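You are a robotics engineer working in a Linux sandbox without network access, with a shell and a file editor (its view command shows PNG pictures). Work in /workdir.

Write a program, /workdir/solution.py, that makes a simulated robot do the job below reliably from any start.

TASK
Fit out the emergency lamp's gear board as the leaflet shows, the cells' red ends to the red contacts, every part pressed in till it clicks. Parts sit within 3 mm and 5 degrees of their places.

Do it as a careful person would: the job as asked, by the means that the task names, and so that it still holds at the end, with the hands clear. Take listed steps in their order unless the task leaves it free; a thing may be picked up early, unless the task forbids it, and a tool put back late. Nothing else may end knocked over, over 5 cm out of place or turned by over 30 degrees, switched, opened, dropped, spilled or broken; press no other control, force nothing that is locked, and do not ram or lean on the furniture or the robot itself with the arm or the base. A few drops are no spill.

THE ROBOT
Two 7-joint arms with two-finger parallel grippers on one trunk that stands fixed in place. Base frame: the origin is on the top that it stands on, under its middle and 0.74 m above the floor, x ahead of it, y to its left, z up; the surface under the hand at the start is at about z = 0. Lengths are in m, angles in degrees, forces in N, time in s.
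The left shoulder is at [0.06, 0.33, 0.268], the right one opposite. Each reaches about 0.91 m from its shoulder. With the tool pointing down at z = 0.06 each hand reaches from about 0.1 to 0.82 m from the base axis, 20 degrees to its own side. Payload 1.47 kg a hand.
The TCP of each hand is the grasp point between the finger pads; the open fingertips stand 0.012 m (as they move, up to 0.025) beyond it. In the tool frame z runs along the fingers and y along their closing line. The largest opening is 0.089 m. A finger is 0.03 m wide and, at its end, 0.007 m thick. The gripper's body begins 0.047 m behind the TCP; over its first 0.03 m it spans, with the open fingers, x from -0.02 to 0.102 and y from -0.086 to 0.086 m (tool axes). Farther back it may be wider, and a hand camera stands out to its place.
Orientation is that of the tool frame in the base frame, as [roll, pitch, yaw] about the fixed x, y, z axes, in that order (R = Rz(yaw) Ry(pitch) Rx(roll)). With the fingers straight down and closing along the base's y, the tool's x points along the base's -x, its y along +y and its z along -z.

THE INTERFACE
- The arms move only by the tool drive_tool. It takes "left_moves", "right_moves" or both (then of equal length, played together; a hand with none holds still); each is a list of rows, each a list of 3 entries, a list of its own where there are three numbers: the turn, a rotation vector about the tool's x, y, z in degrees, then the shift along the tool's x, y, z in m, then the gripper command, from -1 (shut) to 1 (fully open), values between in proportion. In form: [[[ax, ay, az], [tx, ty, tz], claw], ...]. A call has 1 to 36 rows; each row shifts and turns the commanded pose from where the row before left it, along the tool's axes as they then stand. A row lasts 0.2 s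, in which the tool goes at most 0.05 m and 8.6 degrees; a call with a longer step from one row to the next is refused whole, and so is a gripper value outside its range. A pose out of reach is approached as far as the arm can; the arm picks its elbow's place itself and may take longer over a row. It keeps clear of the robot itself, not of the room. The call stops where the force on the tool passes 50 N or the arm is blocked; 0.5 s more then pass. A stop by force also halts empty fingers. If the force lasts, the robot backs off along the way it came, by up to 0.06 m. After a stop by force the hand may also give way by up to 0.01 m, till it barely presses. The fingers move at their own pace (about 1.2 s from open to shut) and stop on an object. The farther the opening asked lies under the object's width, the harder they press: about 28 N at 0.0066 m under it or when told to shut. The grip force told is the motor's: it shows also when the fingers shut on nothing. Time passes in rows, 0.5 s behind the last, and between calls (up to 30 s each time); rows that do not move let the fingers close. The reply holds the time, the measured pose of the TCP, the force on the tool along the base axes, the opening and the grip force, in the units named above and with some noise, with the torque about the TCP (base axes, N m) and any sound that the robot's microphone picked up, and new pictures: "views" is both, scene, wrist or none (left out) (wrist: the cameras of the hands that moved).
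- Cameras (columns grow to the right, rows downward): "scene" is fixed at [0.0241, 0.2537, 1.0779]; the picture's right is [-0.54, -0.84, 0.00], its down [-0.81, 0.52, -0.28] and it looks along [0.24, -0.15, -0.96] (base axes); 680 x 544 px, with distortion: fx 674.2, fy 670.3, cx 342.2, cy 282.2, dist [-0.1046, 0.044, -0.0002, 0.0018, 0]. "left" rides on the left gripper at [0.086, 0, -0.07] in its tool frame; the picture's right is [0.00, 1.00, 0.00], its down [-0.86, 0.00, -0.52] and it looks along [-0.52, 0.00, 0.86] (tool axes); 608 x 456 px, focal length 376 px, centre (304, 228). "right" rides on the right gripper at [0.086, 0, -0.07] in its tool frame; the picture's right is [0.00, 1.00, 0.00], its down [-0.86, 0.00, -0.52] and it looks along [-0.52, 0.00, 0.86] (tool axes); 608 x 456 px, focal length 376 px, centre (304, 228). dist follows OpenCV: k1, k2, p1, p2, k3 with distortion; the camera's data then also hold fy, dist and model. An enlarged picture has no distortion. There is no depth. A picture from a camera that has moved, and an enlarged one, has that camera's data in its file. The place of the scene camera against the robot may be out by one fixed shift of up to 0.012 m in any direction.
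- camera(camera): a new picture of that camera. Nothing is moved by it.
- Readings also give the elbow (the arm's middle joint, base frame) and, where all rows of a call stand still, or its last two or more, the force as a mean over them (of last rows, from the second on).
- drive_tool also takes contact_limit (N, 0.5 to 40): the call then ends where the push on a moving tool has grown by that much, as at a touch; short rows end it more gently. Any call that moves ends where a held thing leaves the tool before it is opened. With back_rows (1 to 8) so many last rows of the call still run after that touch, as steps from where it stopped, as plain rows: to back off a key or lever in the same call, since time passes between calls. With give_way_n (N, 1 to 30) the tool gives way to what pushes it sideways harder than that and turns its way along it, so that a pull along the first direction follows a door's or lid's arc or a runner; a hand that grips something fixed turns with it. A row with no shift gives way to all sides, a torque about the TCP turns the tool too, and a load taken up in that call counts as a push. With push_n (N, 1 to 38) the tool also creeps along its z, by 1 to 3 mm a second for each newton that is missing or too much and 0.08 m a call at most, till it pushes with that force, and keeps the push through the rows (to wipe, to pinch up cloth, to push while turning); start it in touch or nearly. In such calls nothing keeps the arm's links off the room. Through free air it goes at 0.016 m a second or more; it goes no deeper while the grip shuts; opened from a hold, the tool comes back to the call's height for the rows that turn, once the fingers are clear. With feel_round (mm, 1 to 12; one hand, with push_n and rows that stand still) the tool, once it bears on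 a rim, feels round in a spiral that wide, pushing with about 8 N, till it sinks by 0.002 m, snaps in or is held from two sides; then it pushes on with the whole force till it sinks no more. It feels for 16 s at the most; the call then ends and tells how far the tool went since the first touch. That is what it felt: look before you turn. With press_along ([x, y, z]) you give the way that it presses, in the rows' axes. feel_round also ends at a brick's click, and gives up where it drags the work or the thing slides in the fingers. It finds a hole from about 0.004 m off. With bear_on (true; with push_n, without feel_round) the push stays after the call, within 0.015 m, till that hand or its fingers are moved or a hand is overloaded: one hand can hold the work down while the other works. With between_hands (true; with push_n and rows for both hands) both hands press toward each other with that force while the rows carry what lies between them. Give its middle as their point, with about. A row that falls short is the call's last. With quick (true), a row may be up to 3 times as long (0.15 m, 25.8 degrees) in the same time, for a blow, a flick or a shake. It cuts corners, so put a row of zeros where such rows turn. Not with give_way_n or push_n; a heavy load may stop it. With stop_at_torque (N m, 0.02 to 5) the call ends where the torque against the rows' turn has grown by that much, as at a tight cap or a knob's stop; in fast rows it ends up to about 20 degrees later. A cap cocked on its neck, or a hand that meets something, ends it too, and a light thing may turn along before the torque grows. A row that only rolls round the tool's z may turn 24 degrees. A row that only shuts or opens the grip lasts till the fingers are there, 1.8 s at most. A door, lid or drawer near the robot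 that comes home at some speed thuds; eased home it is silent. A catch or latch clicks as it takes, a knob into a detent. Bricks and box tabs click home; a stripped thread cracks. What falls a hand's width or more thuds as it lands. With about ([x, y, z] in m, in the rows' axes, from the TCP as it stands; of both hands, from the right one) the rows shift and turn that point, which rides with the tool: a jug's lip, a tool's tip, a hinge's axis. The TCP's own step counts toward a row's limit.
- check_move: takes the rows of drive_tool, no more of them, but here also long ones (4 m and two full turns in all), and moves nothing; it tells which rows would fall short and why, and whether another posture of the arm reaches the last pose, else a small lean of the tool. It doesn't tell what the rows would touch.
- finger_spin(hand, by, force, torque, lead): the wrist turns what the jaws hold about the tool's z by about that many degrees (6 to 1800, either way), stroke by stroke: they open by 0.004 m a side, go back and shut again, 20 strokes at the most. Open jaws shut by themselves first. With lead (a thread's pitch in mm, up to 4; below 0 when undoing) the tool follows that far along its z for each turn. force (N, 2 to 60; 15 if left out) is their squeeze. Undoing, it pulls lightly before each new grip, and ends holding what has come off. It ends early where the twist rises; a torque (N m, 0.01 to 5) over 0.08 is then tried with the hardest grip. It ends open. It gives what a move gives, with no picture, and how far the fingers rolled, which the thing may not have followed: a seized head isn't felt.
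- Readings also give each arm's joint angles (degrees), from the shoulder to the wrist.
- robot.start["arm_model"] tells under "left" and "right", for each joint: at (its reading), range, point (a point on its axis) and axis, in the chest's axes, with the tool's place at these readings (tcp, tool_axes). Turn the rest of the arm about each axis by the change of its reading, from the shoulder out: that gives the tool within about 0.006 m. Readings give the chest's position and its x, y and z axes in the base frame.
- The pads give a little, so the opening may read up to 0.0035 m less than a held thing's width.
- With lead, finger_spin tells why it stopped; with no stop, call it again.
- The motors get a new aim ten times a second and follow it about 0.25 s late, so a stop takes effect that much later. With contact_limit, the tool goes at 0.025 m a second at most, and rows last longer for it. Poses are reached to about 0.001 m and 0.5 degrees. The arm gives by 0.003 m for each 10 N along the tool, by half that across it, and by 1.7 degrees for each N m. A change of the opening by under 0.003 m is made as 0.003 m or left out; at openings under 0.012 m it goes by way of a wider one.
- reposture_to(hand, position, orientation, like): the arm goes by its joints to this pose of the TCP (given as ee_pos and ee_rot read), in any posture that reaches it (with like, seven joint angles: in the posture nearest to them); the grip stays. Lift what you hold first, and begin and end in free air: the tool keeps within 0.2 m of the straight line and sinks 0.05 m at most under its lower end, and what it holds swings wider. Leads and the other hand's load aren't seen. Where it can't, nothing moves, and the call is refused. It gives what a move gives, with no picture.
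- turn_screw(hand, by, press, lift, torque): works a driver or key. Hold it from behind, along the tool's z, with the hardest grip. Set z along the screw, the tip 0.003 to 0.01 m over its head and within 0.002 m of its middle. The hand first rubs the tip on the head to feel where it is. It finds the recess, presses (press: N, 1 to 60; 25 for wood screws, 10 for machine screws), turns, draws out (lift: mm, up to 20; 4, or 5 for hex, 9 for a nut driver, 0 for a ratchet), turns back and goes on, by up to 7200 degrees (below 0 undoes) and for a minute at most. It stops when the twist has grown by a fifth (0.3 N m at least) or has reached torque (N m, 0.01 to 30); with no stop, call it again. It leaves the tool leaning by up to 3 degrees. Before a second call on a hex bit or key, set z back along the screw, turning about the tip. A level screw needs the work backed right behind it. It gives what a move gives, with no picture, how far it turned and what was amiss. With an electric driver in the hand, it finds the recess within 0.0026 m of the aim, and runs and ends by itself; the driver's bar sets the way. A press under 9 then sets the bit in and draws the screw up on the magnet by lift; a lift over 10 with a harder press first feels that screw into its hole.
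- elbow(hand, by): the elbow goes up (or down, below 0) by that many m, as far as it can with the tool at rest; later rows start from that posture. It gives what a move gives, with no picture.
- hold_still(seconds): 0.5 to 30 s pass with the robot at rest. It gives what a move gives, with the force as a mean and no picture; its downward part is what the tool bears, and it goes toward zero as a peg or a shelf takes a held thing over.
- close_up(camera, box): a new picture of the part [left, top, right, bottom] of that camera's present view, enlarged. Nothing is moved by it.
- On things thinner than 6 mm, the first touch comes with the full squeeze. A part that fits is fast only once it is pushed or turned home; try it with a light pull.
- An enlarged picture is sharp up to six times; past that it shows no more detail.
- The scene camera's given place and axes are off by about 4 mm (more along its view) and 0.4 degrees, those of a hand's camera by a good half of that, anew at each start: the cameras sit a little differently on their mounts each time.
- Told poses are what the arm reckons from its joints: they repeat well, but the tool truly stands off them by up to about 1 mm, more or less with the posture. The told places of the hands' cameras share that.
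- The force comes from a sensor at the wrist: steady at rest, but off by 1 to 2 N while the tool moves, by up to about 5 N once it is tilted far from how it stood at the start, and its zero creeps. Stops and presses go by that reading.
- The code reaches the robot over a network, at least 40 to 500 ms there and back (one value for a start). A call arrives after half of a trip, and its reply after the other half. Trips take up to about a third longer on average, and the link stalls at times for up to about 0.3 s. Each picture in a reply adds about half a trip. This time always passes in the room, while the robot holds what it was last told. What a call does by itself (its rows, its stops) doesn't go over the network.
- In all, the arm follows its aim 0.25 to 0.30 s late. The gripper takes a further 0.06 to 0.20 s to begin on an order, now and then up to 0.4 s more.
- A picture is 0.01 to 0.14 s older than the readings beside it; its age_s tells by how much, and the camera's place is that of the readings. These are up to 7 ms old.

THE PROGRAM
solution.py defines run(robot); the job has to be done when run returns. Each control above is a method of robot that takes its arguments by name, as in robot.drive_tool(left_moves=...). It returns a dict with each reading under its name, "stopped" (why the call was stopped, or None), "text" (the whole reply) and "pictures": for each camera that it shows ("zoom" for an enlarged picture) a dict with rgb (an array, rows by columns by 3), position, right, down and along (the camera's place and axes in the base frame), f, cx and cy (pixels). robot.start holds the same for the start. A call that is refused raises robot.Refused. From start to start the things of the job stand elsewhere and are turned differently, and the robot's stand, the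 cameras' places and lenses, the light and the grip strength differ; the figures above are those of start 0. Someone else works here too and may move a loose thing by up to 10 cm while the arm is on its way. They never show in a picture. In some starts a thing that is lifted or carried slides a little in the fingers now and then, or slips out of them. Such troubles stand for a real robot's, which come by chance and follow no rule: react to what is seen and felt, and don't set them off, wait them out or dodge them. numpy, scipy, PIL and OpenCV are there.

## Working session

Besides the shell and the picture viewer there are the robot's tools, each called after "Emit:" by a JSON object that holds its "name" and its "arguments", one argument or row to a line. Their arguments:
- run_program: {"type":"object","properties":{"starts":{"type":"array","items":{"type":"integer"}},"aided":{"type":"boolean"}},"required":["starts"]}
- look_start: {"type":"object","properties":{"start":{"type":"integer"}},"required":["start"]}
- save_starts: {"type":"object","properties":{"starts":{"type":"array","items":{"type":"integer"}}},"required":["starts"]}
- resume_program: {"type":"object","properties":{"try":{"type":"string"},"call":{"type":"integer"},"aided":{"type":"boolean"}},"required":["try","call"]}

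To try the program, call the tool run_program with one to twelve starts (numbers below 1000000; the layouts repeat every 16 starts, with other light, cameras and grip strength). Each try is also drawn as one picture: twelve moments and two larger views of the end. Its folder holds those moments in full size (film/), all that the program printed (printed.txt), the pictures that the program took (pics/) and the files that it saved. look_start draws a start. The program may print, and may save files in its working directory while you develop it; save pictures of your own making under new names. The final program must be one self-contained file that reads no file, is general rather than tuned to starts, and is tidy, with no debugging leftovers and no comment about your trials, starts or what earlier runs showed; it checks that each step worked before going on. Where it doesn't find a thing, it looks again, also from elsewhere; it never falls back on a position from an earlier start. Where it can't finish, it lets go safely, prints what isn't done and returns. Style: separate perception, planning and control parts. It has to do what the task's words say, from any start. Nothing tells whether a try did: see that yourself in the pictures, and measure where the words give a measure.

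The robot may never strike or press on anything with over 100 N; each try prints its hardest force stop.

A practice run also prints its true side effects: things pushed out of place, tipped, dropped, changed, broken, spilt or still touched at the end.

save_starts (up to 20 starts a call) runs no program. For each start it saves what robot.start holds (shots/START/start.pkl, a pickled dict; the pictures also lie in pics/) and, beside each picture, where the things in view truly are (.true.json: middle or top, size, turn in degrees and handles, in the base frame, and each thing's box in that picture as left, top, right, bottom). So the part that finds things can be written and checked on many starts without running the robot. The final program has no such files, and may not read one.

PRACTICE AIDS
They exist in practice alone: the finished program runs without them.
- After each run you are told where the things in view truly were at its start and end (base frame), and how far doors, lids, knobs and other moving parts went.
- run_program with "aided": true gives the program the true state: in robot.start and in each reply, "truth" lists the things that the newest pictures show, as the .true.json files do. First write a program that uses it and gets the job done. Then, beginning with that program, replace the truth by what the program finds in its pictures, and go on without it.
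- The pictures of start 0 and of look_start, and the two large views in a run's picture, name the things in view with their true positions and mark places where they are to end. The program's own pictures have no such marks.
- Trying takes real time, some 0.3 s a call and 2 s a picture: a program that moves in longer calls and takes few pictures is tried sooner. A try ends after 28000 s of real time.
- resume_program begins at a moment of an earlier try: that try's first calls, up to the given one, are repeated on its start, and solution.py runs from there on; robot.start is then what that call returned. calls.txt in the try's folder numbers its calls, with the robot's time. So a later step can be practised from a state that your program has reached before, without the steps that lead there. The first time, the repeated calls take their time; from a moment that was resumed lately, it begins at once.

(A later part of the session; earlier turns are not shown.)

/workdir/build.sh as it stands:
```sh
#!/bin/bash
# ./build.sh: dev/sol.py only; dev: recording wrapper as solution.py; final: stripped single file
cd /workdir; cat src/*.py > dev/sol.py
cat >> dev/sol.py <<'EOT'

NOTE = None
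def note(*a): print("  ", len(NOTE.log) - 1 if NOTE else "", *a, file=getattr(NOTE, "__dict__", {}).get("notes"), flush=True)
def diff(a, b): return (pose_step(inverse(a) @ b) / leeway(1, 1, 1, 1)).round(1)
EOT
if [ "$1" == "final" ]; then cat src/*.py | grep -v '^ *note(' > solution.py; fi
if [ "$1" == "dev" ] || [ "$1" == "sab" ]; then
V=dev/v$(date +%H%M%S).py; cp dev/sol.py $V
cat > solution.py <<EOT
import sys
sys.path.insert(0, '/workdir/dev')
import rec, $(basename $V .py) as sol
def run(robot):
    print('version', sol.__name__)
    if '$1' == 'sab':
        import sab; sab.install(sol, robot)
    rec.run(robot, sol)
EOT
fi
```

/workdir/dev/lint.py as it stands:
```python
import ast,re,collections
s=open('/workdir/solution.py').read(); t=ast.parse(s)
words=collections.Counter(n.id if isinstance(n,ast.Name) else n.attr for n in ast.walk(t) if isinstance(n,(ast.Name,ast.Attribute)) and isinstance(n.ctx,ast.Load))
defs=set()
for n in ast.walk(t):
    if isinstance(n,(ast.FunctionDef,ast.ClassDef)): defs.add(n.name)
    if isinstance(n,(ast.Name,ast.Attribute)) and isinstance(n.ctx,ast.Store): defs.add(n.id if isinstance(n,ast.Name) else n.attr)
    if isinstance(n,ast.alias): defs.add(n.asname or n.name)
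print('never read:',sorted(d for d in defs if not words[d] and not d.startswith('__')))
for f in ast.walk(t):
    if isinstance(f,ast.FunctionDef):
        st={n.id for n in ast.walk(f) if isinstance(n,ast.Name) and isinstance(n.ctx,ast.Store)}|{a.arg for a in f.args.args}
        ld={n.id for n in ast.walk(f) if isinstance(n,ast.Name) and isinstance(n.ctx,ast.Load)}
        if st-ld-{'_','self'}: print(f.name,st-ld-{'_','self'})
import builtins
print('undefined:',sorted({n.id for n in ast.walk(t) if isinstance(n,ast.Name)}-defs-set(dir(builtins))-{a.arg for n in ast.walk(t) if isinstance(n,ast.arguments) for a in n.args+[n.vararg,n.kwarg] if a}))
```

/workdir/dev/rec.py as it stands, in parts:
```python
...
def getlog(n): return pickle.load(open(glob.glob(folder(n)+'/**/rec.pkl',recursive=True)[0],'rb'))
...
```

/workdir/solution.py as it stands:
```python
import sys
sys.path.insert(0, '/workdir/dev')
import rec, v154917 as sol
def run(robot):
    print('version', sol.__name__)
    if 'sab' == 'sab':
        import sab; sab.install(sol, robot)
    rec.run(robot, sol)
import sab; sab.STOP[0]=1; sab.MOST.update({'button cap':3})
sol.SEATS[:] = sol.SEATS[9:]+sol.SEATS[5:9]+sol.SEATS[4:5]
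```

```bash
cd /workdir/dev; cat > _t.py <<'E'
import rec,numpy as np
log=rec.getlog('46.44')
for i in range(215,240):
    e=log[i]
    if not isinstance(e[2],dict) or 'time_s' not in e[2]: print(i,e[0]); continue
    r=e[2]; L=[(tuple(np.round(t['centre'],3)),t['yaw']) for t in r.get('truth') or [] if t['name']=='leaflet']
    print(i,e[0][:6],r['time_s'],np.round(r['right_ee_pos'],3),r['right_ee_rot'],r['right_contact_force'],r['right_gripper_width'],list(r['pictures']),str(r['stopped'])[:40],str(L).replace('np.float64',''))
E
python _t.py; sed -n 1,70p ../src/40_robot.py; ls ../runs/046_start44/pics/ | grep png | tr '\n' ' '
```

```text
215 close_up
216 drive_ 422.9 [0.465 0.125 0.031] [178.7, 30.0, 106.3] [-0.1, -0.3, 0.1] 0.0888 [] None [(((0.579), (-0.128), (0.133)), -92.0)]
217 drive_ 424.4 [0.465 0.125 0.087] [178.6, 29.9, 106.4] [-0.2, -0.2, -0.2] 0.0888 [] None [(((0.579), (-0.128), (0.133)), -92.0)]
218 repost 425.7 [0.429 0.175 0.094] [-175.0, 15.6, 115.3] [-0.4, 0.0, 0.3] 0.0888 [] None [(((0.579), (-0.128), (0.133)), -92.0)]
219 repost 428.1 [0.492 0.089 0.149] [179.8, -9.9, -179.9] [-0.2, -0.3, 0.2] 0.0888 [] None [(((0.579), (-0.128), (0.133)), -92.0)]
220 drive_ 429.1 [0.492 0.09  0.148] [179.8, -9.9, -180.0] [-0.4, -0.4, 0.0] 0.0888 ['right'] None [(((0.579), (-0.128), (0.133)), -92.0)]
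221 repost 431.6 [0.452 0.083 0.185] [178.4, -3.0, 120.7] [-0.4, -0.4, 0.3] 0.0888 [] None [(((0.579), (-0.128), (0.133)), -92.0)]
222 repost 434.1 [0.466 0.081 0.148] [179.9, -10.0, 39.8] [-0.5, -0.4, -0.1] 0.0888 [] None [(((0.579), (-0.128), (0.133)), -92.0)]
223 drive_ 435.0 [0.466 0.081 0.148] [179.9, -10.0, 39.9] [-0.6, -0.3, -0.2] 0.0888 ['right'] None [(((0.579), (-0.128), (0.133)), -92.0)]
224 repost 436.7 [0.458 0.123 0.156] [-177.6, -11.4, 22.3] [-0.2, 0.0, -0.2] 0.0888 [] None [(((0.579), (-0.128), (0.133)), -92.0)]
225 repost 438.9 [0.467 0.099 0.148] [-179.8, -10.1, -40.2] [-0.2, -0.2, 0.1] 0.0888 [] None [(((0.579), (-0.128), (0.133)), -92.0)]
226 drive_ 439.8 [0.466 0.099 0.148] [-179.8, -10.1, -40.1] [-0.2, -0.2, -0.2] 0.0888 ['right'] None [(((0.579), (-0.128), (0.133)), -92.0)]
227 repost 451.1 [0.465 0.125 0.088] [-177.9, -30.1, -74.0] [-0.5, 0.0, -0.1] 0.0888 [] None [(((0.579), (-0.128), (0.133)), -92.0)]
228 drive_ 452.0 [0.465 0.125 0.088] [-178.1, -30.0, -73.8] [-0.3, -0.1, -0.1] 0.0888 [] None [(((0.579), (-0.128), (0.133)), -92.0)]
229 drive_ 455.0 [0.465 0.124 0.032] [-178.1, -30.1, -73.9] [-0.3, 0.1, -0.4] 0.0888 [] None [(((0.579), (-0.128), (0.133)), -92.0)]
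230 drive_ 456.7 [0.473 0.102 0.031] [-178.1, -30.0, -73.9] [-0.4, -0.1, 0.0] 0.0888 [] None [(((0.579), (-0.128), (0.133)), -92.0)]
231 close_up
232 drive_ 459.2 [0.472 0.102 0.032] [-177.9, -30.0, -73.8] [-0.1, 1.3, 1.6] 0.0136 [] None [(((0.575), (-0.131), (0.133)), -90.0)]
233 drive_ 460.3 [0.464 0.124 0.032] [-178.1, -30.2, -73.8] [-0.6, -0.9, 0.7] 0.0136 [] None [(((0.575), (-0.131), (0.133)), -90.0)]
234 drive_ 461.8 [0.464 0.125 0.1  ] [-178.1, -30.1, -73.8] [-0.2, -0.3, -0.5] 0.0136 [] None [(((0.575), (-0.131), (0.133)), -90.0)]
235 repost 463.4 [0.418 0.061 0.097] [-179.9, -29.9, -60.1] [0.0, 0.2, -0.2] 0.0136 [] None [(((0.575), (-0.131), (0.133)), -90.0)]
236 drive_ 468.6 [0.418 0.062 0.033] [-179.9, -29.9, -60.2] [-0.2, -0.2, -0.2] 0.0136 [] None [(((0.575), (-0.131), (0.133)), -90.0)]
237 drive_ 470.2 [0.418 0.062 0.033] [-179.9, -29.9, -60.2] [-0.4, -0.3, -0.1] 0.0188 [] None [(((0.575), (-0.131), (0.133)), -90.0)]
238 drive_ 471.6 [0.418 0.062 0.033] [-179.9, -29.9, -60.2] [-0.4, -0.1, -0.2] 0.0288 [] None [(((0.575), (-0.131), (0.133)), -90.0)]
239 drive_ 473.3 [0.418 0.062 0.099] [-179.9, -29.9, -60.2] [0.0, -0.2, -0.2] 0.0288 [] None [(((0.575), (-0.131), (0.133)), -90.0)]
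# =============================================================================
# Planning: the arms, the room, and the ways through it
# =============================================================================

SIDES = ("left", "right")
POINTING_DOWN = turn("x", np.pi)
UPPER_ARM = np.array([0.0525, 0.0, 0.293])
FOREARM = np.array([-0.0775, 0.0, 0.3425])
WRIST = np.array([-0.076, 0.0, 0.2473])

# Capsules round the right arm's links as (link, one end, other end, radius); link 7 is the tool.
LINK_CAPSULES = [
    (0, (0, 0, -0.268), (0, 0, -0.06), 0.048),
    (0, (0.014, 0, -0.22), (0.014, 0, -0.22), 0.054),
    (0, (0.014, 0, -0.187), (0.014, 0, -0.187), 0.060),
    (0, (0.008, 0, -0.14), (0.008, 0, -0.14), 0.052),
    (1, (0, -0.008, 0), (0, 0.03, 0), 0.058),
    (2, (0, 0.075, 0), (0, 0.075, 0.09), 0.048),
    (2, (0, 0.06, 0.11), (0, 0, 0.16), 0.046),
    (3, (0, 0, 0.19), (0.0525, 0, 0.293), 0.048),
    (4, (0, -0.07, 0), (-0.0775, -0.06, 0.07), 0.047),
    (4, (-0.0775, -0.03, 0.08), (-0.0775, 0, 0.16), 0.044),
    (5, (0, -0.01, -0.15), (0, -0.07, -0.09), 0.040),
    (5, (0, -0.07, -0.05), (0, -0.06, 0), 0.040),
    (6, (0, -0.02, 0), (-0.076, 0, 0), 0.042),
    (6, (-0.076, 0, -0.02), (-0.076, 0, 0.08), 0.044),
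    (7, (0, -0.012, -0.115), (0, 0.012, -0.115), 0.042),
    (7, (0, -0.025, -0.075), (0, 0.025, -0.075), 0.028),
    (7, (0.045, 0, -0.10), (0.086, 0, -0.075), 0.021),
]
TRUNK_CAPSULES = [
    ((0, 0, 0.0), (0, 0, 0.035), 0.054),
    ((0.048, 0.015, 0.068), (-0.11, 0.015, 0.068), 0.020),
    ((0.048, -0.015, 0.068), (-0.11, -0.015, 0.068), 0.020),
    ((0, 0, 0.08), (-0.20, 0, 0.80), 0.028),
]
TRUNK_BALLS = np.vstack([capsule_balls(*capsule) for capsule in TRUNK_CAPSULES])
HAND_BALLS = np.vstack([capsule_balls(*capsule) for link, *capsule in LINK_CAPSULES if link == 7])
FOOT_COLLAR = turned(14, 0, [(36, 131), (85, 131)], facets=48)  # the widest part of an arm's foot
FINGER_WIDTH = 31 * MM


def tip_reach(opening):
    """How far the fingertips stand beyond the TCP; they swing forward as they shut."""
    return np.sqrt(0.055 ** 2 - (opening / 2 - 0.009) ** 2) - 0.030


def finger_solids(opening):
    """The fingers in the tool frame: plate, backing, knuckle and link of each."""
    tip, inner = tip_reach(opening) / MM, opening / 2 / MM
    return [block(0, side * (inner + (near + far) / 2), width, far - near, tip - top, tip - bottom)
            for side in (-1, 1)
            for width, near, far, bottom, top in ((31, 0, 7, 0, 38), (17, 7, 13, 8, 38), (29, 2, 19, 38, 70),
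                                                  (18, 19, 48, 48, 85))]


def finger_balls(opening):
    tip, inner = tip_reach(opening), opening / 2
    return np.array([[0, side * (inner + out), tip - up, radius] for side in (-1, 1)
                     for out, up, radius in ((0.003, 0.014, 0.016), (0.008, 0.038, 0.017), (0.020, 0.068, 0.023))])


def hand_pose(position, heading, lean=0.0):
    """A tool pointing down, its camera on the heading's side; a positive lean lifts the camera."""
    return shift(*position) @ turn("z", heading) @ POINTING_DOWN @ turn("y", lean)


class Chain:
    """Kinematics and outline of one arm. The left arm mirrors the right one."""

000_left.png 000_right.png 000_scene.png 005_left.png 010_left.png 017_right.png 023_right.png 029_left.png 035_left.png 039_left.png 044_left.png 051_left.png 056_left.png 063_right.png 067_right.png 071_right.png 079_right.png 088_zoom.png 101_right.png 104_right.png 109_zoom.png 122_right.png 125_right.png 131_right.png 137_right.png 140_right.png 144_right.png 151_zoom.png 162_right.png 165_right.png 169_right.png 171_right.png 180_zoom.png 190_right.png 193_right.png 195_right.png 202_zoom.png 214_right.png 218_right.png 223_zoom.png 232_right.png 236_right.png 239_right.png 241_right.png 245_right.png 249_right.png 256_zoom.png 261_right.png 264_right.png 267_right.png 273_zoom.png 282_right.png 286_right.png 289_right.png 291_right.png 301_zoom.png 312_left.png 317_left.png 320_left.png 323_left.png 330_zoom.png 341_left.png 347_left.png 350_left.png 353_left.png 360_zoom.png 372_left.png 380_right.png 385_zoom.png 390_right.png 393_zoom.png 400_right.png 410_right.png 
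```

```bash
cd /workdir; ./build.sh final; python dev/lint.py; awk 'length>120' solution.py; diff dev/final_044.py solution.py; cp solution.py dev/final_047.py
```

```text
never read: ['_']
undefined: ['refusal', 'setback']
210c210
< PRINT, TRAY_FLOOR, BOARD_TOP, POST_TOP = 0.05, 4.0, 11.0, 33.8
---
> PRINT, TRAY_FLOOR, BOARD_TOP, SOCKET_TOP, POST_TOP = 0.05, 4.0, 11.0, 17.1, 33.8
337a338,343
>     @property
>     def mouth(self):
>         """The dark opening of its socket."""
>         length, width = self.kind.shape.size[:2] / MM - 3
>         return block(self.x, self.y, length, width, SOCKET_TOP, SOCKET_TOP + PRINT, "black")
> 
360c366
<             solids.append(block(seat.x, seat.y, length, width, BOARD_TOP, 17.1, seat.socket))
---
>             solids.append(block(seat.x, seat.y, length, width, BOARD_TOP, SOCKET_TOP, seat.socket))
839a846,856
> def lies_as_it_seems(view, thing):
>     """The cap's outline is much the same however it lies, but only its closed end is evenly bright."""
>     top = apply(thing.pose, [0, 0, 7 * MM])
>     if thing.kind is not BUTTON_CAP or unit(view.eye - top) @ thing.pose[:3, 2] < 0.35:
>         return True
>     radii, angles = np.meshgrid(np.array([1.5, 3, 4.2]) * MM, circle(12))
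>     spots = top + np.stack([radii * np.cos(angles), radii * np.sin(angles)], -1) @ thing.pose[:3, :2].T
>     brightness = view.read(view.image.sum(-1), view.project(spots))
>     return brightness.std() < 0.025 * brightness.mean()
> 
> 
879a897,898
>             if thing.kind in tipped and not lies_as_it_seems(view, thing):
>                 continue
898c917
<     def __init__(self, view, kind, others):
---
>     def __init__(self, view, kind, known_pieces):
901,909c920,926
<         for other in others:
<             into = inverse(other.pose)
<             for solid in other.kind.shape.solids:
<                 rows, columns = np.nonzero(view.outline([solid], other.pose, 0))
<                 ends = apply(into, view.on_level(np.c_[columns, rows], 0.0))
<                 heights = view.eye[2] * (1 - solid.entry(apply(into, view.eye), ends))
<                 nearer = heights > self.heights[rows, columns]
<                 self.heights[rows[nearer], columns[nearer]] = heights[nearer]
<                 painted[rows[nearer], columns[nearer]] = solid.colour
---
>         for solid, pose in known_pieces:
>             rows, columns = np.nonzero(view.outline([solid], pose, 0))
>             ends = apply(inverse(pose), view.on_level(np.c_[columns, rows], 0.0))
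>             heights = view.eye[2] * (1 - solid.entry(apply(inverse(pose), view.eye), ends))
>             nearer = heights > self.heights[rows, columns]
>             self.heights[rows[nearer], columns[nearer]] = heights[nearer]
>             painted[rows[nearer], columns[nearer]] = solid.colour
950c967,969
<         self.evidence = [Evidence(view, lost.kind, others) for view in views]
---
>         pieces = [(solid, other.pose) for other in others for solid in other.kind.shape.solids]
>         pieces += [(seat.mouth, self.board.pose) for seat in empty_seats if seat.socket]
>         self.evidence = [Evidence(view, lost.kind, pieces) for view in views]
1925,1927c1944,1945
<         if self.load and self.width < 4 * MM:
<             lost, self.load = self.held, None
<             raise Dropped(lost)
---
>         if self.load and self.width < self.load.kind.shape.size.min() / 2:
>             self._dropped()
1931a1950,1955
> 
>     def _dropped(self):
>         """Opens the fingers where they are, since a small part may have caught between their links."""
>         lost, self.load, self.aim = self.held, None, self.pose
>         self.set_opening(lost.kind.shape.size.min() + RELEASE_GAP)
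>         raise Dropped(lost)
```

Emit:
{"name": "run_program", "arguments": {
  "starts": [112,113,114,115,116,117,118,119,120,121,122,123]
}}

```text
start 112: the program ran to its end; ended at 801 s after 486 calls; force stops 0; side effects: none; picture: runs/047_start112/film.png
truly, at the start (base frame, m): gear board middle [0.282, 0.155, 0.022], turned -32.0 degrees; charger module middle [0.358, -0.206, 0.019], turned -83.0 degrees; plug-in relay middle [0.344, -0.092, 0.019], turned -82.0 degrees; plug-in relay middle [0.292, -0.239, 0.019], turned -84.0 degrees; mains fuse middle [0.277, -0.106, 0.016], turned -80.0 degrees; battery fuse middle [0.218, -0.186, 0.016], turned -86.0 degrees; narrow terminal block middle [0.225, -0.25, 0.015], turned -79.0 degrees; medium terminal block middle [0.283, -0.174, 0.015], turned -87.0 degrees; wide terminal block middle [0.207, -0.115, 0.015], turned -78.0 degrees; battery cell middle [0.527, 0.346, 0.009], turned 45.0 degrees; battery cell middle [0.463, 0.426, 0.009], turned -81.0 degrees; leaflet middle [0.574, 0.082, 0.133], turned -87.0 degrees; cell rack middle [0.289, 0.353, 0.005], turned -93.0 degrees; component tray middle [0.283, -0.17, 0.006], turned -83.0 degrees
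truly, at the end (base frame, m): gear board middle [0.282, 0.155, 0.022], turned -32.0 degrees; charger module middle [0.315, 0.185, 0.026], turned -32.0 degrees; plug-in relay middle [0.361, 0.156, 0.026], turned -32.0 degrees; plug-in relay middle [0.391, 0.137, 0.026], turned -33.0 degrees; mains fuse middle [0.282, 0.155, 0.023], turned -32.0 degrees; battery fuse middle [0.324, 0.129, 0.023], turned -32.0 degrees; narrow terminal block middle [0.341, 0.067, 0.022], turned -32.0 degrees; medium terminal block middle [0.261, 0.118, 0.022], turned -32.0 degrees; wide terminal block middle [0.302, 0.092, 0.022], turned -32.0 degrees; battery cell middle [0.219, 0.195, 0.025], turned -32.0 degrees; battery cell middle [0.235, 0.222, 0.024], turned -32.0 degrees; battery cell middle [0.202, 0.169, 0.024], turned -33.0 degrees; cell clamp bar middle [0.219, 0.195, 0.038], turned 148.0 degrees; test button cap middle [0.364, 0.104, 0.024], turned 116.0 degrees
1. The cell is home.
2. The cell is home.
3. The cell is home.
4. The clamp bar is home.
5. The charger module is home.
6. The relay is home.
7. The relay is home.
8. The mains fuse is home.
9. The battery fuse is home.
10. The button cap is home.
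11. The medium terminal block is home.
12. The wide terminal block is home.
13. The narrow terminal block is home.

start 113: the program ran to its end; ended at 763 s after 543 calls; force stops 0; side effects: none; picture: runs/047_start113/film.png
truly, at the start (base frame, m): gear board middle [0.16, 0.103, 0.022], turned 86.0 degrees; charger module middle [0.368, -0.274, 0.019], turned -93.0 degrees; plug-in relay middle [0.374, -0.159, 0.019], turned -93.0 degrees; plug-in relay middle [0.296, -0.295, 0.019], turned -95.0 degrees; mains fuse middle [0.306, -0.161, 0.016], turned -91.0 degrees; battery fuse middle [0.234, -0.229, 0.016], turned -97.0 degrees; narrow terminal block middle [0.228, -0.293, 0.015], turned -89.0 degrees; medium terminal block middle [0.3, -0.229, 0.015], turned -98.0 degrees; wide terminal block middle [0.236, -0.157, 0.015], turned -88.0 degrees; battery cell middle [0.417, 0.407, 0.009], turned -126.0 degrees; battery cell middle [0.383, 0.263, 0.009], turned -4.0 degrees; battery cell middle [0.38, 0.047, 0.009], turned 84.0 degrees; cell clamp bar middle [0.335, 0.442, 0.005], turned -151.0 degrees; test button cap middle [0.202, 0.416, 0.007], turned -56.0 degrees; leaflet middle [0.549, 0.085, 0.133], turned -90.0 degrees; cell rack middle [0.26, 0.315, 0.005], turned -90.0 degrees
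truly, at the end (base frame, m): gear board middle [0.159, 0.105, 0.022], turned 86.0 degrees; charger module middle [0.117, 0.119, 0.026], turned -94.0 degrees; plug-in relay middle [0.121, 0.173, 0.026], turned 86.0 degrees; plug-in relay middle [0.123, 0.209, 0.026], turned 86.0 degrees; mains fuse middle [0.159, 0.105, 0.023], turned -94.0 degrees; battery fuse middle [0.163, 0.155, 0.023], turned -94.0 degrees; narrow terminal block middle [0.209, 0.199, 0.022], turned 86.0 degrees; medium terminal block middle [0.202, 0.104, 0.022], turned -94.0 degrees; wide terminal block middle [0.206, 0.153, 0.022], turned -94.0 degrees; battery cell middle [0.155, 0.03, 0.024], turned 86.0 degrees; battery cell middle [0.185, 0.028, 0.024], turned 86.0 degrees; battery cell middle [0.124, 0.032, 0.024], turned 86.0 degrees; cell clamp bar middle [0.155, 0.03, 0.038], turned 86.0 degrees; test button cap middle [0.166, 0.201, 0.025], turned -149.0 degrees
1. The cell is home.
Setback with the cell: it slipped out of the fingers.
2. The cell is home.
3. The cell is home.
4. The clamp bar is home.
5. The charger module is home.
6. The relay is home.
7. The relay is home.
8. The mains fuse is home.
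9. The battery fuse is home.
10. The button cap is home.
11. The medium terminal block is home.
12. The wide terminal block is home.
13. The narrow terminal block is home.

start 114: the program ran to its end; ended at 728 s after 499 calls; force stops 0; side effects: none; picture: runs/047_start114/film.png
truly, at the start (base frame, m): gear board middle [0.214, 0.065, 0.022], turned 135.0 degrees; charger module middle [0.355, -0.317, 0.019], turned -82.0 degrees; plug-in relay middle [0.338, -0.203, 0.019], turned -81.0 degrees; plug-in relay middle [0.289, -0.351, 0.019], turned -83.0 degrees; mains fuse middle [0.272, -0.218, 0.016], turned -79.0 degrees; battery fuse middle [0.215, -0.299, 0.016], turned -85.0 degrees; narrow terminal block middle [0.222, -0.363, 0.015], turned -78.0 degrees; medium terminal block middle [0.28, -0.286, 0.015], turned -86.0 degrees; wide terminal block middle [0.203, -0.228, 0.015], turned -77.0 degrees; battery cell middle [0.434, 0.069, 0.009], turned -62.0 degrees; battery cell middle [0.483, 0.322, 0.009], turned 75.0 degrees; battery cell middle [0.459, 0.202, 0.009], turned 133.0 degrees; cell clamp bar middle [0.241, 0.524, 0.005], turned 53.0 degrees; test button cap middle [0.308, 0.41, 0.007], turned 15.0 degrees; leaflet middle [0.607, -0.009, 0.133], turned -92.0 degrees; cell rack middle [0.322, 0.312, 0.005], turned -93.0 degrees
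truly, at the end (base frame, m): gear board middle [0.214, 0.065, 0.022], turned 135.0 degrees; charger module middle [0.175, 0.043, 0.026], turned -45.0 degrees; plug-in relay middle [0.137, 0.081, 0.026], turned -45.0 degrees; plug-in relay middle [0.111, 0.106, 0.026], turned -45.0 degrees; mains fuse middle [0.214, 0.065, 0.023], turned -45.0 degrees; battery fuse middle [0.178, 0.1, 0.023], turned -45.0 degrees; narrow terminal block middle [0.175, 0.164, 0.022], turned -45.0 degrees; medium terminal block middle [0.242, 0.097, 0.022], turned -45.0 degrees; wide terminal block middle [0.208, 0.131, 0.022], turned -45.0 degrees; battery cell middle [0.267, 0.012, 0.024], turned 135.0 degrees; battery cell middle [0.245, -0.01, 0.024], turned 135.0 degrees; battery cell middle [0.289, 0.034, 0.024], turned 136.0 degrees; cell clamp bar middle [0.267, 0.012, 0.038], turned -45.0 degrees; test button cap middle [0.145, 0.133, 0.024], turned -11.0 degrees
1. The cell is home.
2. The cell is home.
3. The cell is home.
4. The clamp bar is home.
5. The charger module is home.
6. The relay is home.
7. The relay is home.
8. The mains fuse is home.
9. The battery fuse is home.
10. The button cap is home.
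11. The medium terminal block is home.
12. The wide terminal block is home.
13. The narrow terminal block is home.

start 115: the program ran to its end; ended at 802 s after 528 calls; force stops 0; side effects: none; picture: runs/047_start115/film.png
truly, at the start (base frame, m): gear board middle [0.278, -0.071, 0.022], turned 116.0 degrees; charger module middle [0.326, -0.474, 0.019], turned -115.0 degrees; plug-in relay middle [0.374, -0.37, 0.019], turned -114.0 degrees; plug-in relay middle [0.252, -0.468, 0.019], turned -116.0 degrees; mains fuse middle [0.31, -0.347, 0.016], turned -112.0 degrees; battery fuse middle [0.218, -0.384, 0.016], turned -118.0 degrees; narrow terminal block middle [0.189, -0.441, 0.015], turned -111.0 degrees; medium terminal block middle [0.279, -0.408, 0.015], turned -119.0 degrees; wide terminal block middle [0.246, -0.318, 0.015], turned -110.0 degrees; battery cell middle [0.259, 0.169, 0.013], turned -24.0 degrees; battery cell middle [0.132, 0.229, 0.009], turned -143.0 degrees; battery cell middle [0.423, 0.13, 0.009], turned 178.0 degrees; cell clamp bar middle [0.333, 0.254, 0.005], turned -86.0 degrees; test button cap middle [0.07, 0.068, 0.007], turned 157.0 degrees; leaflet middle [0.587, -0.078, 0.133], turned -87.0 degrees; cell rack middle [0.302, 0.172, 0.005], turned -92.0 degrees
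truly, at the end (base frame, m): gear board middle [0.277, -0.07, 0.022], turned 116.0 degrees; charger module middle [0.233, -0.078, 0.026], turned -64.0 degrees; plug-in relay middle [0.193, 0.002, 0.026], turned -64.0 degrees; plug-in relay middle [0.209, -0.03, 0.026], turned -64.0 degrees; mains fuse middle [0.277, -0.07, 0.023], turned -64.0 degrees; battery fuse middle [0.255, -0.025, 0.023], turned 116.0 degrees; narrow terminal block middle [0.272, 0.036, 0.022], turned 117.0 degrees; medium terminal block middle [0.314, -0.049, 0.022], turned -64.0 degrees; wide terminal block middle [0.293, -0.005, 0.022], turned -64.0 degrees; battery cell middle [0.338, -0.123, 0.024], turned 116.0 degrees; battery cell middle [0.31, -0.137, 0.024], turned 116.0 degrees; battery cell middle [0.282, -0.151, 0.025], turned 116.0 degrees; cell clamp bar middle [0.31, -0.137, 0.038], turned -64.0 degrees; test button cap middle [0.234, 0.017, 0.024], turned 121.0 degrees
1. The cell is home.
2. The cell is home.
Setback with the cell: it is not between the fingers.
3. The cell is home.
4. The clamp bar is home.
5. The charger module is home.
6. The relay is home.
7. The relay is home.
8. The mains fuse is home.
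9. The battery fuse is home.
10. The button cap is home.
11. The medium terminal block is home.
12. The wide terminal block is home.
13. The narrow terminal block is home.

start 116: the program ran to its end; ended at 819 s after 498 calls; force stops 0; side effects: none; picture: runs/047_start116/film.png
truly, at the start (base frame, m): gear board middle [0.341, 0.061, 0.022], turned -89.0 degrees; charger module middle [0.335, -0.299, 0.019], turned -102.0 degrees; plug-in relay middle [0.359, -0.186, 0.019], turned -101.0 degrees; plug-in relay middle [0.261, -0.308, 0.019], turned -104.0 degrees; mains fuse middle [0.291, -0.178, 0.016], turned -100.0 degrees; battery fuse middle [0.21, -0.234, 0.016], turned -105.0 degrees; narrow terminal block middle [0.194, -0.296, 0.015], turned -98.0 degrees; medium terminal block middle [0.275, -0.244, 0.015], turned -107.0 degrees; wide terminal block middle [0.223, -0.163, 0.015], turned -97.0 degrees; battery cell middle [0.158, 0.038, 0.009], turned 90.0 degrees; battery cell middle [0.463, 0.267, 0.009], turned 9.0 degrees; cell clamp bar middle [0.271, 0.375, 0.005], turned -61.0 degrees; test button cap middle [0.146, 0.313, 0.007], turned 6.0 degrees; leaflet middle [0.594, -0.074, 0.133], turned -90.0 degrees; cell rack middle [0.31, 0.265, 0.005], turned -90.0 degrees; component tray middle [0.276, -0.24, 0.006], turned -102.0 degrees
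truly, at the end (base frame, m): gear board middle [0.341, 0.061, 0.022], turned -89.0 degrees; charger module middle [0.384, 0.05, 0.026], turned -89.0 degrees; plug-in relay middle [0.385, -0.004, 0.026], turned -89.0 degrees; plug-in relay middle [0.386, -0.04, 0.026], turned -89.0 degrees; mains fuse middle [0.341, 0.061, 0.023], turned -89.0 degrees; battery fuse middle [0.342, 0.011, 0.023], turned -89.0 degrees; narrow terminal block middle [0.3, -0.037, 0.022], turned -89.0 degrees; medium terminal block middle [0.298, 0.058, 0.022], turned -89.0 degrees; wide terminal block middle [0.299, 0.009, 0.022], turned -89.0 degrees; battery cell middle [0.308, 0.135, 0.024], turned -89.0 degrees; battery cell middle [0.37, 0.136, 0.024], turned -89.0 degrees; battery cell middle [0.339, 0.136, 0.024], turned -89.0 degrees; cell clamp bar middle [0.339, 0.136, 0.038], turned -89.0 degrees; test button cap middle [0.343, -0.036, 0.024], turned 10.0 degrees
1. The cell is home.
2. The cell is home.
3. The cell is home.
4. The clamp bar is home.
5. The charger module is home.
6. The relay is home.
7. The relay is home.
8. The mains fuse is home.
9. The battery fuse is home.
10. The button cap is home.
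11. The medium terminal block is home.
12. The wide terminal block is home.
13. The narrow terminal block is home.

start 117: the program ran to its end; ended at 764 s after 483 calls; force stops 0; side effects: none; picture: runs/047_start117/film.png
truly, at the start (base frame, m): gear board middle [0.258, -0.061, 0.022], turned 82.0 degrees; charger module middle [0.334, -0.387, 0.019], turned -78.0 degrees; plug-in relay middle [0.31, -0.274, 0.019], turned -77.0 degrees; plug-in relay middle [0.27, -0.426, 0.019], turned -80.0 degrees; mains fuse middle [0.245, -0.294, 0.016], turned -76.0 degrees; battery fuse middle [0.193, -0.378, 0.016], turned -81.0 degrees; narrow terminal block middle [0.204, -0.441, 0.015], turned -74.0 degrees; medium terminal block middle [0.257, -0.361, 0.015], turned -83.0 degrees; battery cell middle [0.42, 0.024, 0.009], turned 80.0 degrees; battery cell middle [0.477, 0.306, 0.009], turned 162.0 degrees; battery cell middle [0.21, 0.137, 0.011], turned -4.0 degrees; cell clamp bar middle [0.209, 0.275, 0.005], turned -59.0 degrees; test button cap middle [0.443, 0.088, 0.007], turned 176.0 degrees; leaflet middle [0.586, 0.016, 0.133], turned -85.0 degrees; cell rack middle [0.31, 0.165, 0.005], turned -90.0 degrees; reflector cup middle [0.337, -0.89, 0.021], turned -90.0 degrees
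truly, at the end (base frame, m): gear board middle [0.258, -0.061, 0.022], turned 82.0 degrees; charger module middle [0.217, -0.043, 0.026], turned 82.0 degrees; plug-in relay middle [0.225, 0.01, 0.026], turned -98.0 degrees; plug-in relay middle [0.23, 0.046, 0.026], turned 82.0 degrees; mains fuse middle [0.258, -0.061, 0.023], turned -98.0 degrees; battery fuse middle [0.265, -0.012, 0.023], turned 82.0 degrees; narrow terminal block middle [0.315, 0.029, 0.022], turned 82.0 degrees; medium terminal block middle [0.301, -0.065, 0.022], turned -98.0 degrees; wide terminal block middle [0.308, -0.017, 0.022], turned -98.0 degrees; battery cell middle [0.216, -0.131, 0.024], turned 82.0 degrees; battery cell middle [0.247, -0.135, 0.024], turned 81.0 degrees; battery cell middle [0.278, -0.14, 0.024], turned 82.0 degrees; cell clamp bar middle [0.247, -0.135, 0.038], turned -98.0 degrees; test button cap middle [0.272, 0.035, 0.024], turned 167.0 degrees
1. The cell is home.
2. The cell is home.
3. The cell is home.
4. The clamp bar is home.
5. The charger module is home.
6. The relay is home.
7. The relay is home.
8. The mains fuse is home.
9. The battery fuse is home.
10. The button cap is home.
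11. The medium terminal block is home.
12. The wide terminal block is home.
13. The narrow terminal block is home.

start 118: the program ran to its end; ended at 727 s after 457 calls; force stops 0; side effects: none; picture: runs/047_start118/film.png
truly, at the start (base frame, m): gear board middle [0.327, 0.125, 0.022], turned -100.0 degrees; charger module middle [0.387, -0.206, 0.019], turned -63.0 degrees; plug-in relay middle [0.335, -0.104, 0.019], turned -62.0 degrees; plug-in relay middle [0.336, -0.26, 0.019], turned -65.0 degrees; mains fuse middle [0.277, -0.14, 0.016], turned -61.0 degrees; battery fuse middle [0.249, -0.235, 0.016], turned -66.0 degrees; narrow terminal block middle [0.277, -0.293, 0.015], turned -59.0 degrees; medium terminal block middle [0.306, -0.202, 0.015], turned -68.0 degrees; wide terminal block middle [0.215, -0.172, 0.015], turned -58.0 degrees; battery cell middle [0.115, 0.175, 0.009], turned -150.0 degrees; battery cell middle [0.271, 0.387, 0.013], turned -99.0 degrees; battery cell middle [0.393, 0.518, 0.009], turned 129.0 degrees; cell clamp bar middle [0.416, 0.337, 0.005], turned -171.0 degrees; test button cap middle [0.417, 0.593, 0.007], turned 134.0 degrees; leaflet middle [0.582, 0.109, 0.133], turned -90.0 degrees; component tray middle [0.305, -0.198, 0.006], turned -63.0 degrees
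truly, at the end (base frame, m): gear board middle [0.327, 0.125, 0.022], turned -100.0 degrees; charger module middle [0.367, 0.106, 0.026], turned -100.0 degrees; plug-in relay middle [0.351, 0.017, 0.026], turned -101.0 degrees; plug-in relay middle [0.357, 0.052, 0.026], turned -100.0 degrees; mains fuse middle [0.327, 0.125, 0.023], turned -101.0 degrees; battery fuse middle [0.318, 0.076, 0.023], turned -101.0 degrees; narrow terminal block middle [0.267, 0.037, 0.022], turned 79.0 degrees; medium terminal block middle [0.284, 0.131, 0.022], turned -100.0 degrees; wide terminal block middle [0.275, 0.083, 0.022], turned -100.0 degrees; battery cell middle [0.34, 0.199, 0.024], turned -100.0 degrees; battery cell middle [0.31, 0.204, 0.024], turned -100.0 degrees; battery cell middle [0.371, 0.193, 0.025], turned -101.0 degrees; cell clamp bar middle [0.34, 0.199, 0.038], turned 80.0 degrees; test button cap middle [0.309, 0.03, 0.024], turned 51.0 degrees
1. The cell is home.
2. The cell is home.
3. The cell is home.
4. The clamp bar is home.
5. The charger module is home.
6. The relay is home.
7. The relay is home.
8. The mains fuse is home.
9. The battery fuse is home.
10. The button cap is home.
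11. The medium terminal block is home.
12. The wide terminal block is home.
13. The narrow terminal block is home.

start 119: the program ran to its end; ended at 660 s after 491 calls; force stops 0; side effects: none; picture: runs/047_start119/film.png
truly, at the start (base frame, m): gear board middle [0.337, -0.028, 0.022], turned -10.0 degrees; charger module middle [0.357, -0.405, 0.019], turned -106.0 degrees; plug-in relay middle [0.389, -0.294, 0.019], turned -105.0 degrees; plug-in relay middle [0.283, -0.409, 0.019], turned -108.0 degrees; mains fuse middle [0.322, -0.281, 0.016], turned -104.0 degrees; battery fuse middle [0.237, -0.331, 0.016], turned -109.0 degrees; narrow terminal block middle [0.217, -0.392, 0.015], turned -102.0 degrees; medium terminal block middle [0.301, -0.346, 0.015], turned -111.0 degrees; wide terminal block middle [0.255, -0.262, 0.015], turned -101.0 degrees; battery cell middle [0.097, 0.13, 0.009], turned -141.0 degrees; battery cell middle [0.319, 0.329, 0.009], turned 3.0 degrees; battery cell middle [0.16, 0.224, 0.009], turned 45.0 degrees; cell clamp bar middle [0.342, 0.432, 0.005], turned 119.0 degrees; test button cap middle [0.171, 0.021, 0.007], turned 148.0 degrees; cell rack middle [0.31, 0.165, 0.005], turned -90.0 degrees; leaflet middle [0.599, -0.081, 0.133], turned -88.0 degrees
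truly, at the end (base frame, m): gear board middle [0.337, -0.028, 0.022], turned -10.0 degrees; charger module middle [0.356, 0.013, 0.026], turned -10.0 degrees; plug-in relay middle [0.41, 0.003, 0.026], turned -10.0 degrees; plug-in relay middle [0.445, -0.003, 0.026], turned -10.0 degrees; mains fuse middle [0.337, -0.028, 0.023], turned -10.0 degrees; battery fuse middle [0.386, -0.036, 0.023], turned -10.0 degrees; narrow terminal block middle [0.425, -0.087, 0.022], turned -10.0 degrees; medium terminal block middle [0.332, -0.07, 0.022], turned -10.0 degrees; wide terminal block middle [0.38, -0.079, 0.022], turned -10.0 degrees; battery cell middle [0.258, -0.045, 0.024], turned -10.0 degrees; battery cell middle [0.269, 0.016, 0.024], turned -10.0 degrees; battery cell middle [0.263, -0.015, 0.024], turned -11.0 degrees; cell clamp bar middle [0.263, -0.015, 0.038], turned -10.0 degrees; test button cap middle [0.433, -0.044, 0.024], turned 102.0 degrees
1. The cell is home.
2. The cell is home.
3. The cell is home.
4. The clamp bar is home.
5. The charger module is home.
6. The relay is home.
7. The relay is home.
8. The mains fuse is home.
9. The battery fuse is home.
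10. The button cap is home.
11. The medium terminal block is home.
12. The wide terminal block is home.
13. The narrow terminal block is home.

start 120: the program ran to its end; ended at 630 s after 484 calls; force stops 0; side effects: none; picture: runs/047_start120/film.png
truly, at the start (base frame, m): gear board middle [0.277, 0.041, 0.022], turned -106.0 degrees; charger module middle [0.367, -0.281, 0.019], turned -83.0 degrees; plug-in relay middle [0.353, -0.167, 0.019], turned -82.0 degrees; plug-in relay middle [0.301, -0.315, 0.019], turned -84.0 degrees; mains fuse middle [0.286, -0.181, 0.016], turned -80.0 degrees; battery fuse middle [0.228, -0.262, 0.016], turned -86.0 degrees; narrow terminal block middle [0.234, -0.325, 0.015], turned -79.0 degrees; medium terminal block middle [0.293, -0.249, 0.015], turned -87.0 degrees; wide terminal block middle [0.216, -0.19, 0.015], turned -78.0 degrees; battery cell middle [0.189, 0.295, 0.009], turned -132.0 degrees; battery cell middle [0.239, 0.508, 0.009], turned -26.0 degrees; battery cell middle [0.09, 0.112, 0.009], turned -99.0 degrees; cell clamp bar middle [0.474, 0.388, 0.005], turned -90.0 degrees; test button cap middle [0.422, 0.144, 0.007], turned 15.0 degrees; cell rack middle [0.327, 0.255, 0.005], turned -91.0 degrees; leaflet middle [0.556, 0.023, 0.133], turned -88.0 degrees
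truly, at the end (base frame, m): gear board middle [0.276, 0.041, 0.022], turned -106.0 degrees; charger module middle [0.314, 0.017, 0.026], turned -106.0 degrees; plug-in relay middle [0.299, -0.035, 0.026], turned -107.0 degrees; plug-in relay middle [0.289, -0.069, 0.026], turned -106.0 degrees; mains fuse middle [0.276, 0.041, 0.023], turned -106.0 degrees; battery fuse middle [0.262, -0.008, 0.023], turned -106.0 degrees; narrow terminal block middle [0.208, -0.041, 0.022], turned -107.0 degrees; medium terminal block middle [0.234, 0.051, 0.022], turned -106.0 degrees; wide terminal block middle [0.221, 0.003, 0.022], turned -106.0 degrees; battery cell middle [0.297, 0.113, 0.025], turned -106.0 degrees; battery cell middle [0.267, 0.121, 0.025], turned -106.0 degrees; battery cell middle [0.327, 0.104, 0.025], turned -106.0 degrees; cell clamp bar middle [0.297, 0.113, 0.038], turned 74.0 degrees; test button cap middle [0.249, -0.052, 0.025], turned 15.0 degrees
1. The cell is home.
2. The cell is home.
3. The cell is home.
Setback with the clamp bar: it is not between the fingers.
4. The clamp bar is home.
5. The charger module is home.
6. The relay is home.
7. The relay is home.
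8. The mains fuse is home.
9. The battery fuse is home.
10. The button cap is home.
11. The medium terminal block is home.
12. The wide terminal block is home.
13. The narrow terminal block is home.

start 121: the program ran to its end; ended at 685 s after 471 calls; force stops 0; side effects: none; picture: runs/047_start121/film.png
truly, at the start (base frame, m): gear board middle [0.209, 0.081, 0.022], turned -172.0 degrees; charger module middle [0.334, -0.342, 0.019], turned -124.0 degrees; plug-in relay middle [0.397, -0.246, 0.019], turned -123.0 degrees; plug-in relay middle [0.262, -0.324, 0.019], turned -125.0 degrees; mains fuse middle [0.337, -0.214, 0.016], turned -121.0 degrees; battery fuse middle [0.241, -0.236, 0.016], turned -127.0 degrees; narrow terminal block middle [0.204, -0.288, 0.015], turned -120.0 degrees; medium terminal block middle [0.298, -0.269, 0.015], turned -128.0 degrees; wide terminal block middle [0.279, -0.175, 0.015], turned -119.0 degrees; battery cell middle [0.433, 0.004, 0.009], turned -145.0 degrees; battery cell middle [0.482, 0.238, 0.009], turned -66.0 degrees; battery cell middle [0.181, 0.405, 0.009], turned 19.0 degrees; cell clamp bar middle [0.418, 0.12, 0.005], turned -51.0 degrees; test button cap middle [0.276, 0.416, 0.007], turned -75.0 degrees; component tray middle [0.3, -0.266, 0.006], turned -124.0 degrees; leaflet middle [0.598, -0.072, 0.133], turned -88.0 degrees
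truly, at the end (base frame, m): gear board middle [0.209, 0.081, 0.022], turned -172.0 degrees; charger module middle [0.203, 0.036, 0.026], turned 8.0 degrees; plug-in relay middle [0.149, 0.029, 0.026], turned -172.0 degrees; plug-in relay middle [0.114, 0.024, 0.026], turned -172.0 degrees; mains fuse middle [0.209, 0.081, 0.023], turned 8.0 degrees; battery fuse middle [0.159, 0.074, 0.023], turned -172.0 degrees; narrow terminal block middle [0.107, 0.11, 0.022], turned -172.0 degrees; wide terminal block middle [0.152, 0.116, 0.022], turned 8.0 degrees; battery cell middle [0.287, 0.06, 0.025], turned -172.0 degrees; cell clamp bar middle [0.283, 0.091, 0.038], turned 8.0 degrees; test button cap middle [0.113, 0.067, 0.024], turned 172.0 degrees
1. The cell is home.
2. The cell is home.
3. The cell is home.
4. The clamp bar is home.
5. The charger module is home.
6. The relay is home.
7. The relay is home.
8. The mains fuse is home.
9. The battery fuse is home.
10. The button cap is home.
11. The medium terminal block is home.
12. The wide terminal block is home.
13. The narrow terminal block is home.

start 122: the program ran to its end; ended at 727 s after 529 calls; force stops 0; side effects: none; picture: runs/047_start122/film.png
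truly, at the start (base frame, m): gear board middle [0.203, -0.007, 0.022], turned 96.0 degrees; charger module middle [0.314, -0.369, 0.019], turned -98.0 degrees; plug-in relay middle [0.33, -0.255, 0.019], turned -97.0 degrees; plug-in relay middle [0.241, -0.384, 0.019], turned -100.0 degrees; mains fuse middle [0.262, -0.251, 0.016], turned -96.0 degrees; battery fuse middle [0.184, -0.313, 0.016], turned -101.0 degrees; narrow terminal block middle [0.173, -0.376, 0.015], turned -94.0 degrees; medium terminal block middle [0.25, -0.318, 0.015], turned -103.0 degrees; wide terminal block middle [0.193, -0.241, 0.015], turned -93.0 degrees; battery cell middle [0.388, -0.076, 0.009], turned 91.0 degrees; battery cell middle [0.473, 0.131, 0.009], turned 113.0 degrees; battery cell middle [0.325, 0.078, 0.009], turned 127.0 degrees; cell clamp bar middle [0.339, 0.367, 0.005], turned 38.0 degrees; test button cap middle [0.236, 0.289, 0.007], turned -91.0 degrees; leaflet middle [0.592, -0.129, 0.133], turned -90.0 degrees; component tray middle [0.251, -0.314, 0.006], turned -98.0 degrees
truly, at the end (base frame, m): gear board middle [0.203, -0.006, 0.022], turned 96.0 degrees; charger module middle [0.159, 0.001, 0.026], turned -84.0 degrees; plug-in relay middle [0.15, 0.091, 0.026], turned -84.0 degrees; plug-in relay middle [0.153, 0.055, 0.026], turned -84.0 degrees; mains fuse middle [0.203, -0.006, 0.023], turned -84.0 degrees; battery fuse middle [0.198, 0.043, 0.023], turned -84.0 degrees; narrow terminal block middle [0.236, 0.094, 0.022], turned -84.0 degrees; medium terminal block middle [0.245, 0.0, 0.022], turned -84.0 degrees; wide terminal block middle [0.24, 0.049, 0.022], turned -84.0 degrees; battery cell middle [0.179, -0.084, 0.024], turned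 96.0 degrees; battery cell middle [0.21, -0.081, 0.024], turned 96.0 degrees; battery cell middle [0.241, -0.078, 0.024], turned 96.0 degrees; cell clamp bar middle [0.21, -0.081, 0.038], turned -84.0 degrees; test button cap middle [0.193, 0.09, 0.024], turned -85.0 degrees
1. The cell is home.
Setback with the cell: it is not between the fingers.
2. The cell is home.
3. The cell is home.
4. The clamp bar is home.
5. The charger module is home.
6. The relay is home.
7. The relay is home.
8. The mains fuse is home.
9. The battery fuse is home.
10. The button cap is home.
11. The medium terminal block is home.
12. The wide terminal block is home.
13. The narrow terminal block is home.

start 123: the program ran to its end; ended at 870 s after 543 calls; force stops 0; side effects: none; picture: runs/047_start123/film.png
truly, at the start (base frame, m): gear board middle [0.172, -0.081, 0.022], turned 94.0 degrees; charger module middle [0.365, -0.431, 0.019], turned -76.0 degrees; plug-in relay middle [0.337, -0.32, 0.019], turned -75.0 degrees; plug-in relay middle [0.304, -0.473, 0.019], turned -77.0 degrees; mains fuse middle [0.272, -0.343, 0.016], turned -73.0 degrees; battery fuse middle [0.224, -0.429, 0.016], turned -79.0 degrees; narrow terminal block middle [0.238, -0.492, 0.015], turned -72.0 degrees; medium terminal block middle [0.287, -0.409, 0.015], turned -80.0 degrees; wide terminal block middle [0.205, -0.36, 0.015], turned -71.0 degrees; battery cell middle [0.36, 0.408, 0.009], turned -84.0 degrees; battery cell middle [0.309, -0.005, 0.009], turned -27.0 degrees; cell clamp bar middle [0.433, 0.287, 0.005], turned -102.0 degrees; leaflet middle [0.548, -0.009, 0.133], turned -86.0 degrees; cell rack middle [0.31, 0.165, 0.005], turned -90.0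 degrees; component tray middle [0.286, -0.405, 0.006], turned -76.0 degrees
truly, at the end (base frame, m): gear board middle [0.172, -0.081, 0.022], turned 94.0 degrees; charger module middle [0.128, -0.072, 0.026], turned 94.0 degrees; plug-in relay middle [0.124, -0.018, 0.026], turned 94.0 degrees; plug-in relay middle [0.122, 0.018, 0.026], turned 94.0 degrees; mains fuse middle [0.172, -0.081, 0.023], turned -86.0 degrees; battery fuse middle [0.168, -0.031, 0.023], turned -86.0 degrees; narrow terminal block middle [0.208, 0.019, 0.022], turned 94.0 degrees; medium terminal block middle [0.215, -0.076, 0.022], turned 94.0 degrees; wide terminal block middle [0.211, -0.027, 0.022], turned -86.0 degrees; battery cell middle [0.177, -0.155, 0.025], turned 94.0 degrees; battery cell middle [0.208, -0.153, 0.024], turned 94.0 degrees; battery cell middle [0.146, -0.158, 0.025], turned 94.0 degrees; cell clamp bar middle [0.177, -0.155, 0.038], turned -86.0 degrees; test button cap middle [0.165, 0.016, 0.024], turned 134.0 degrees
1. The cell is home.
2. The cell is home.
Setback with the cell: the fingers didn't get down to it.
3. The cell is home.
4. The clamp bar is home.
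5. The charger module is home.
6. The relay is home.
7. The relay is home.
8. The mains fuse is home.
9. The battery fuse is home.
10. The button cap is home.
11. The medium terminal block is home.
12. The wide terminal block is home.
13. The narrow terminal block is home.
```

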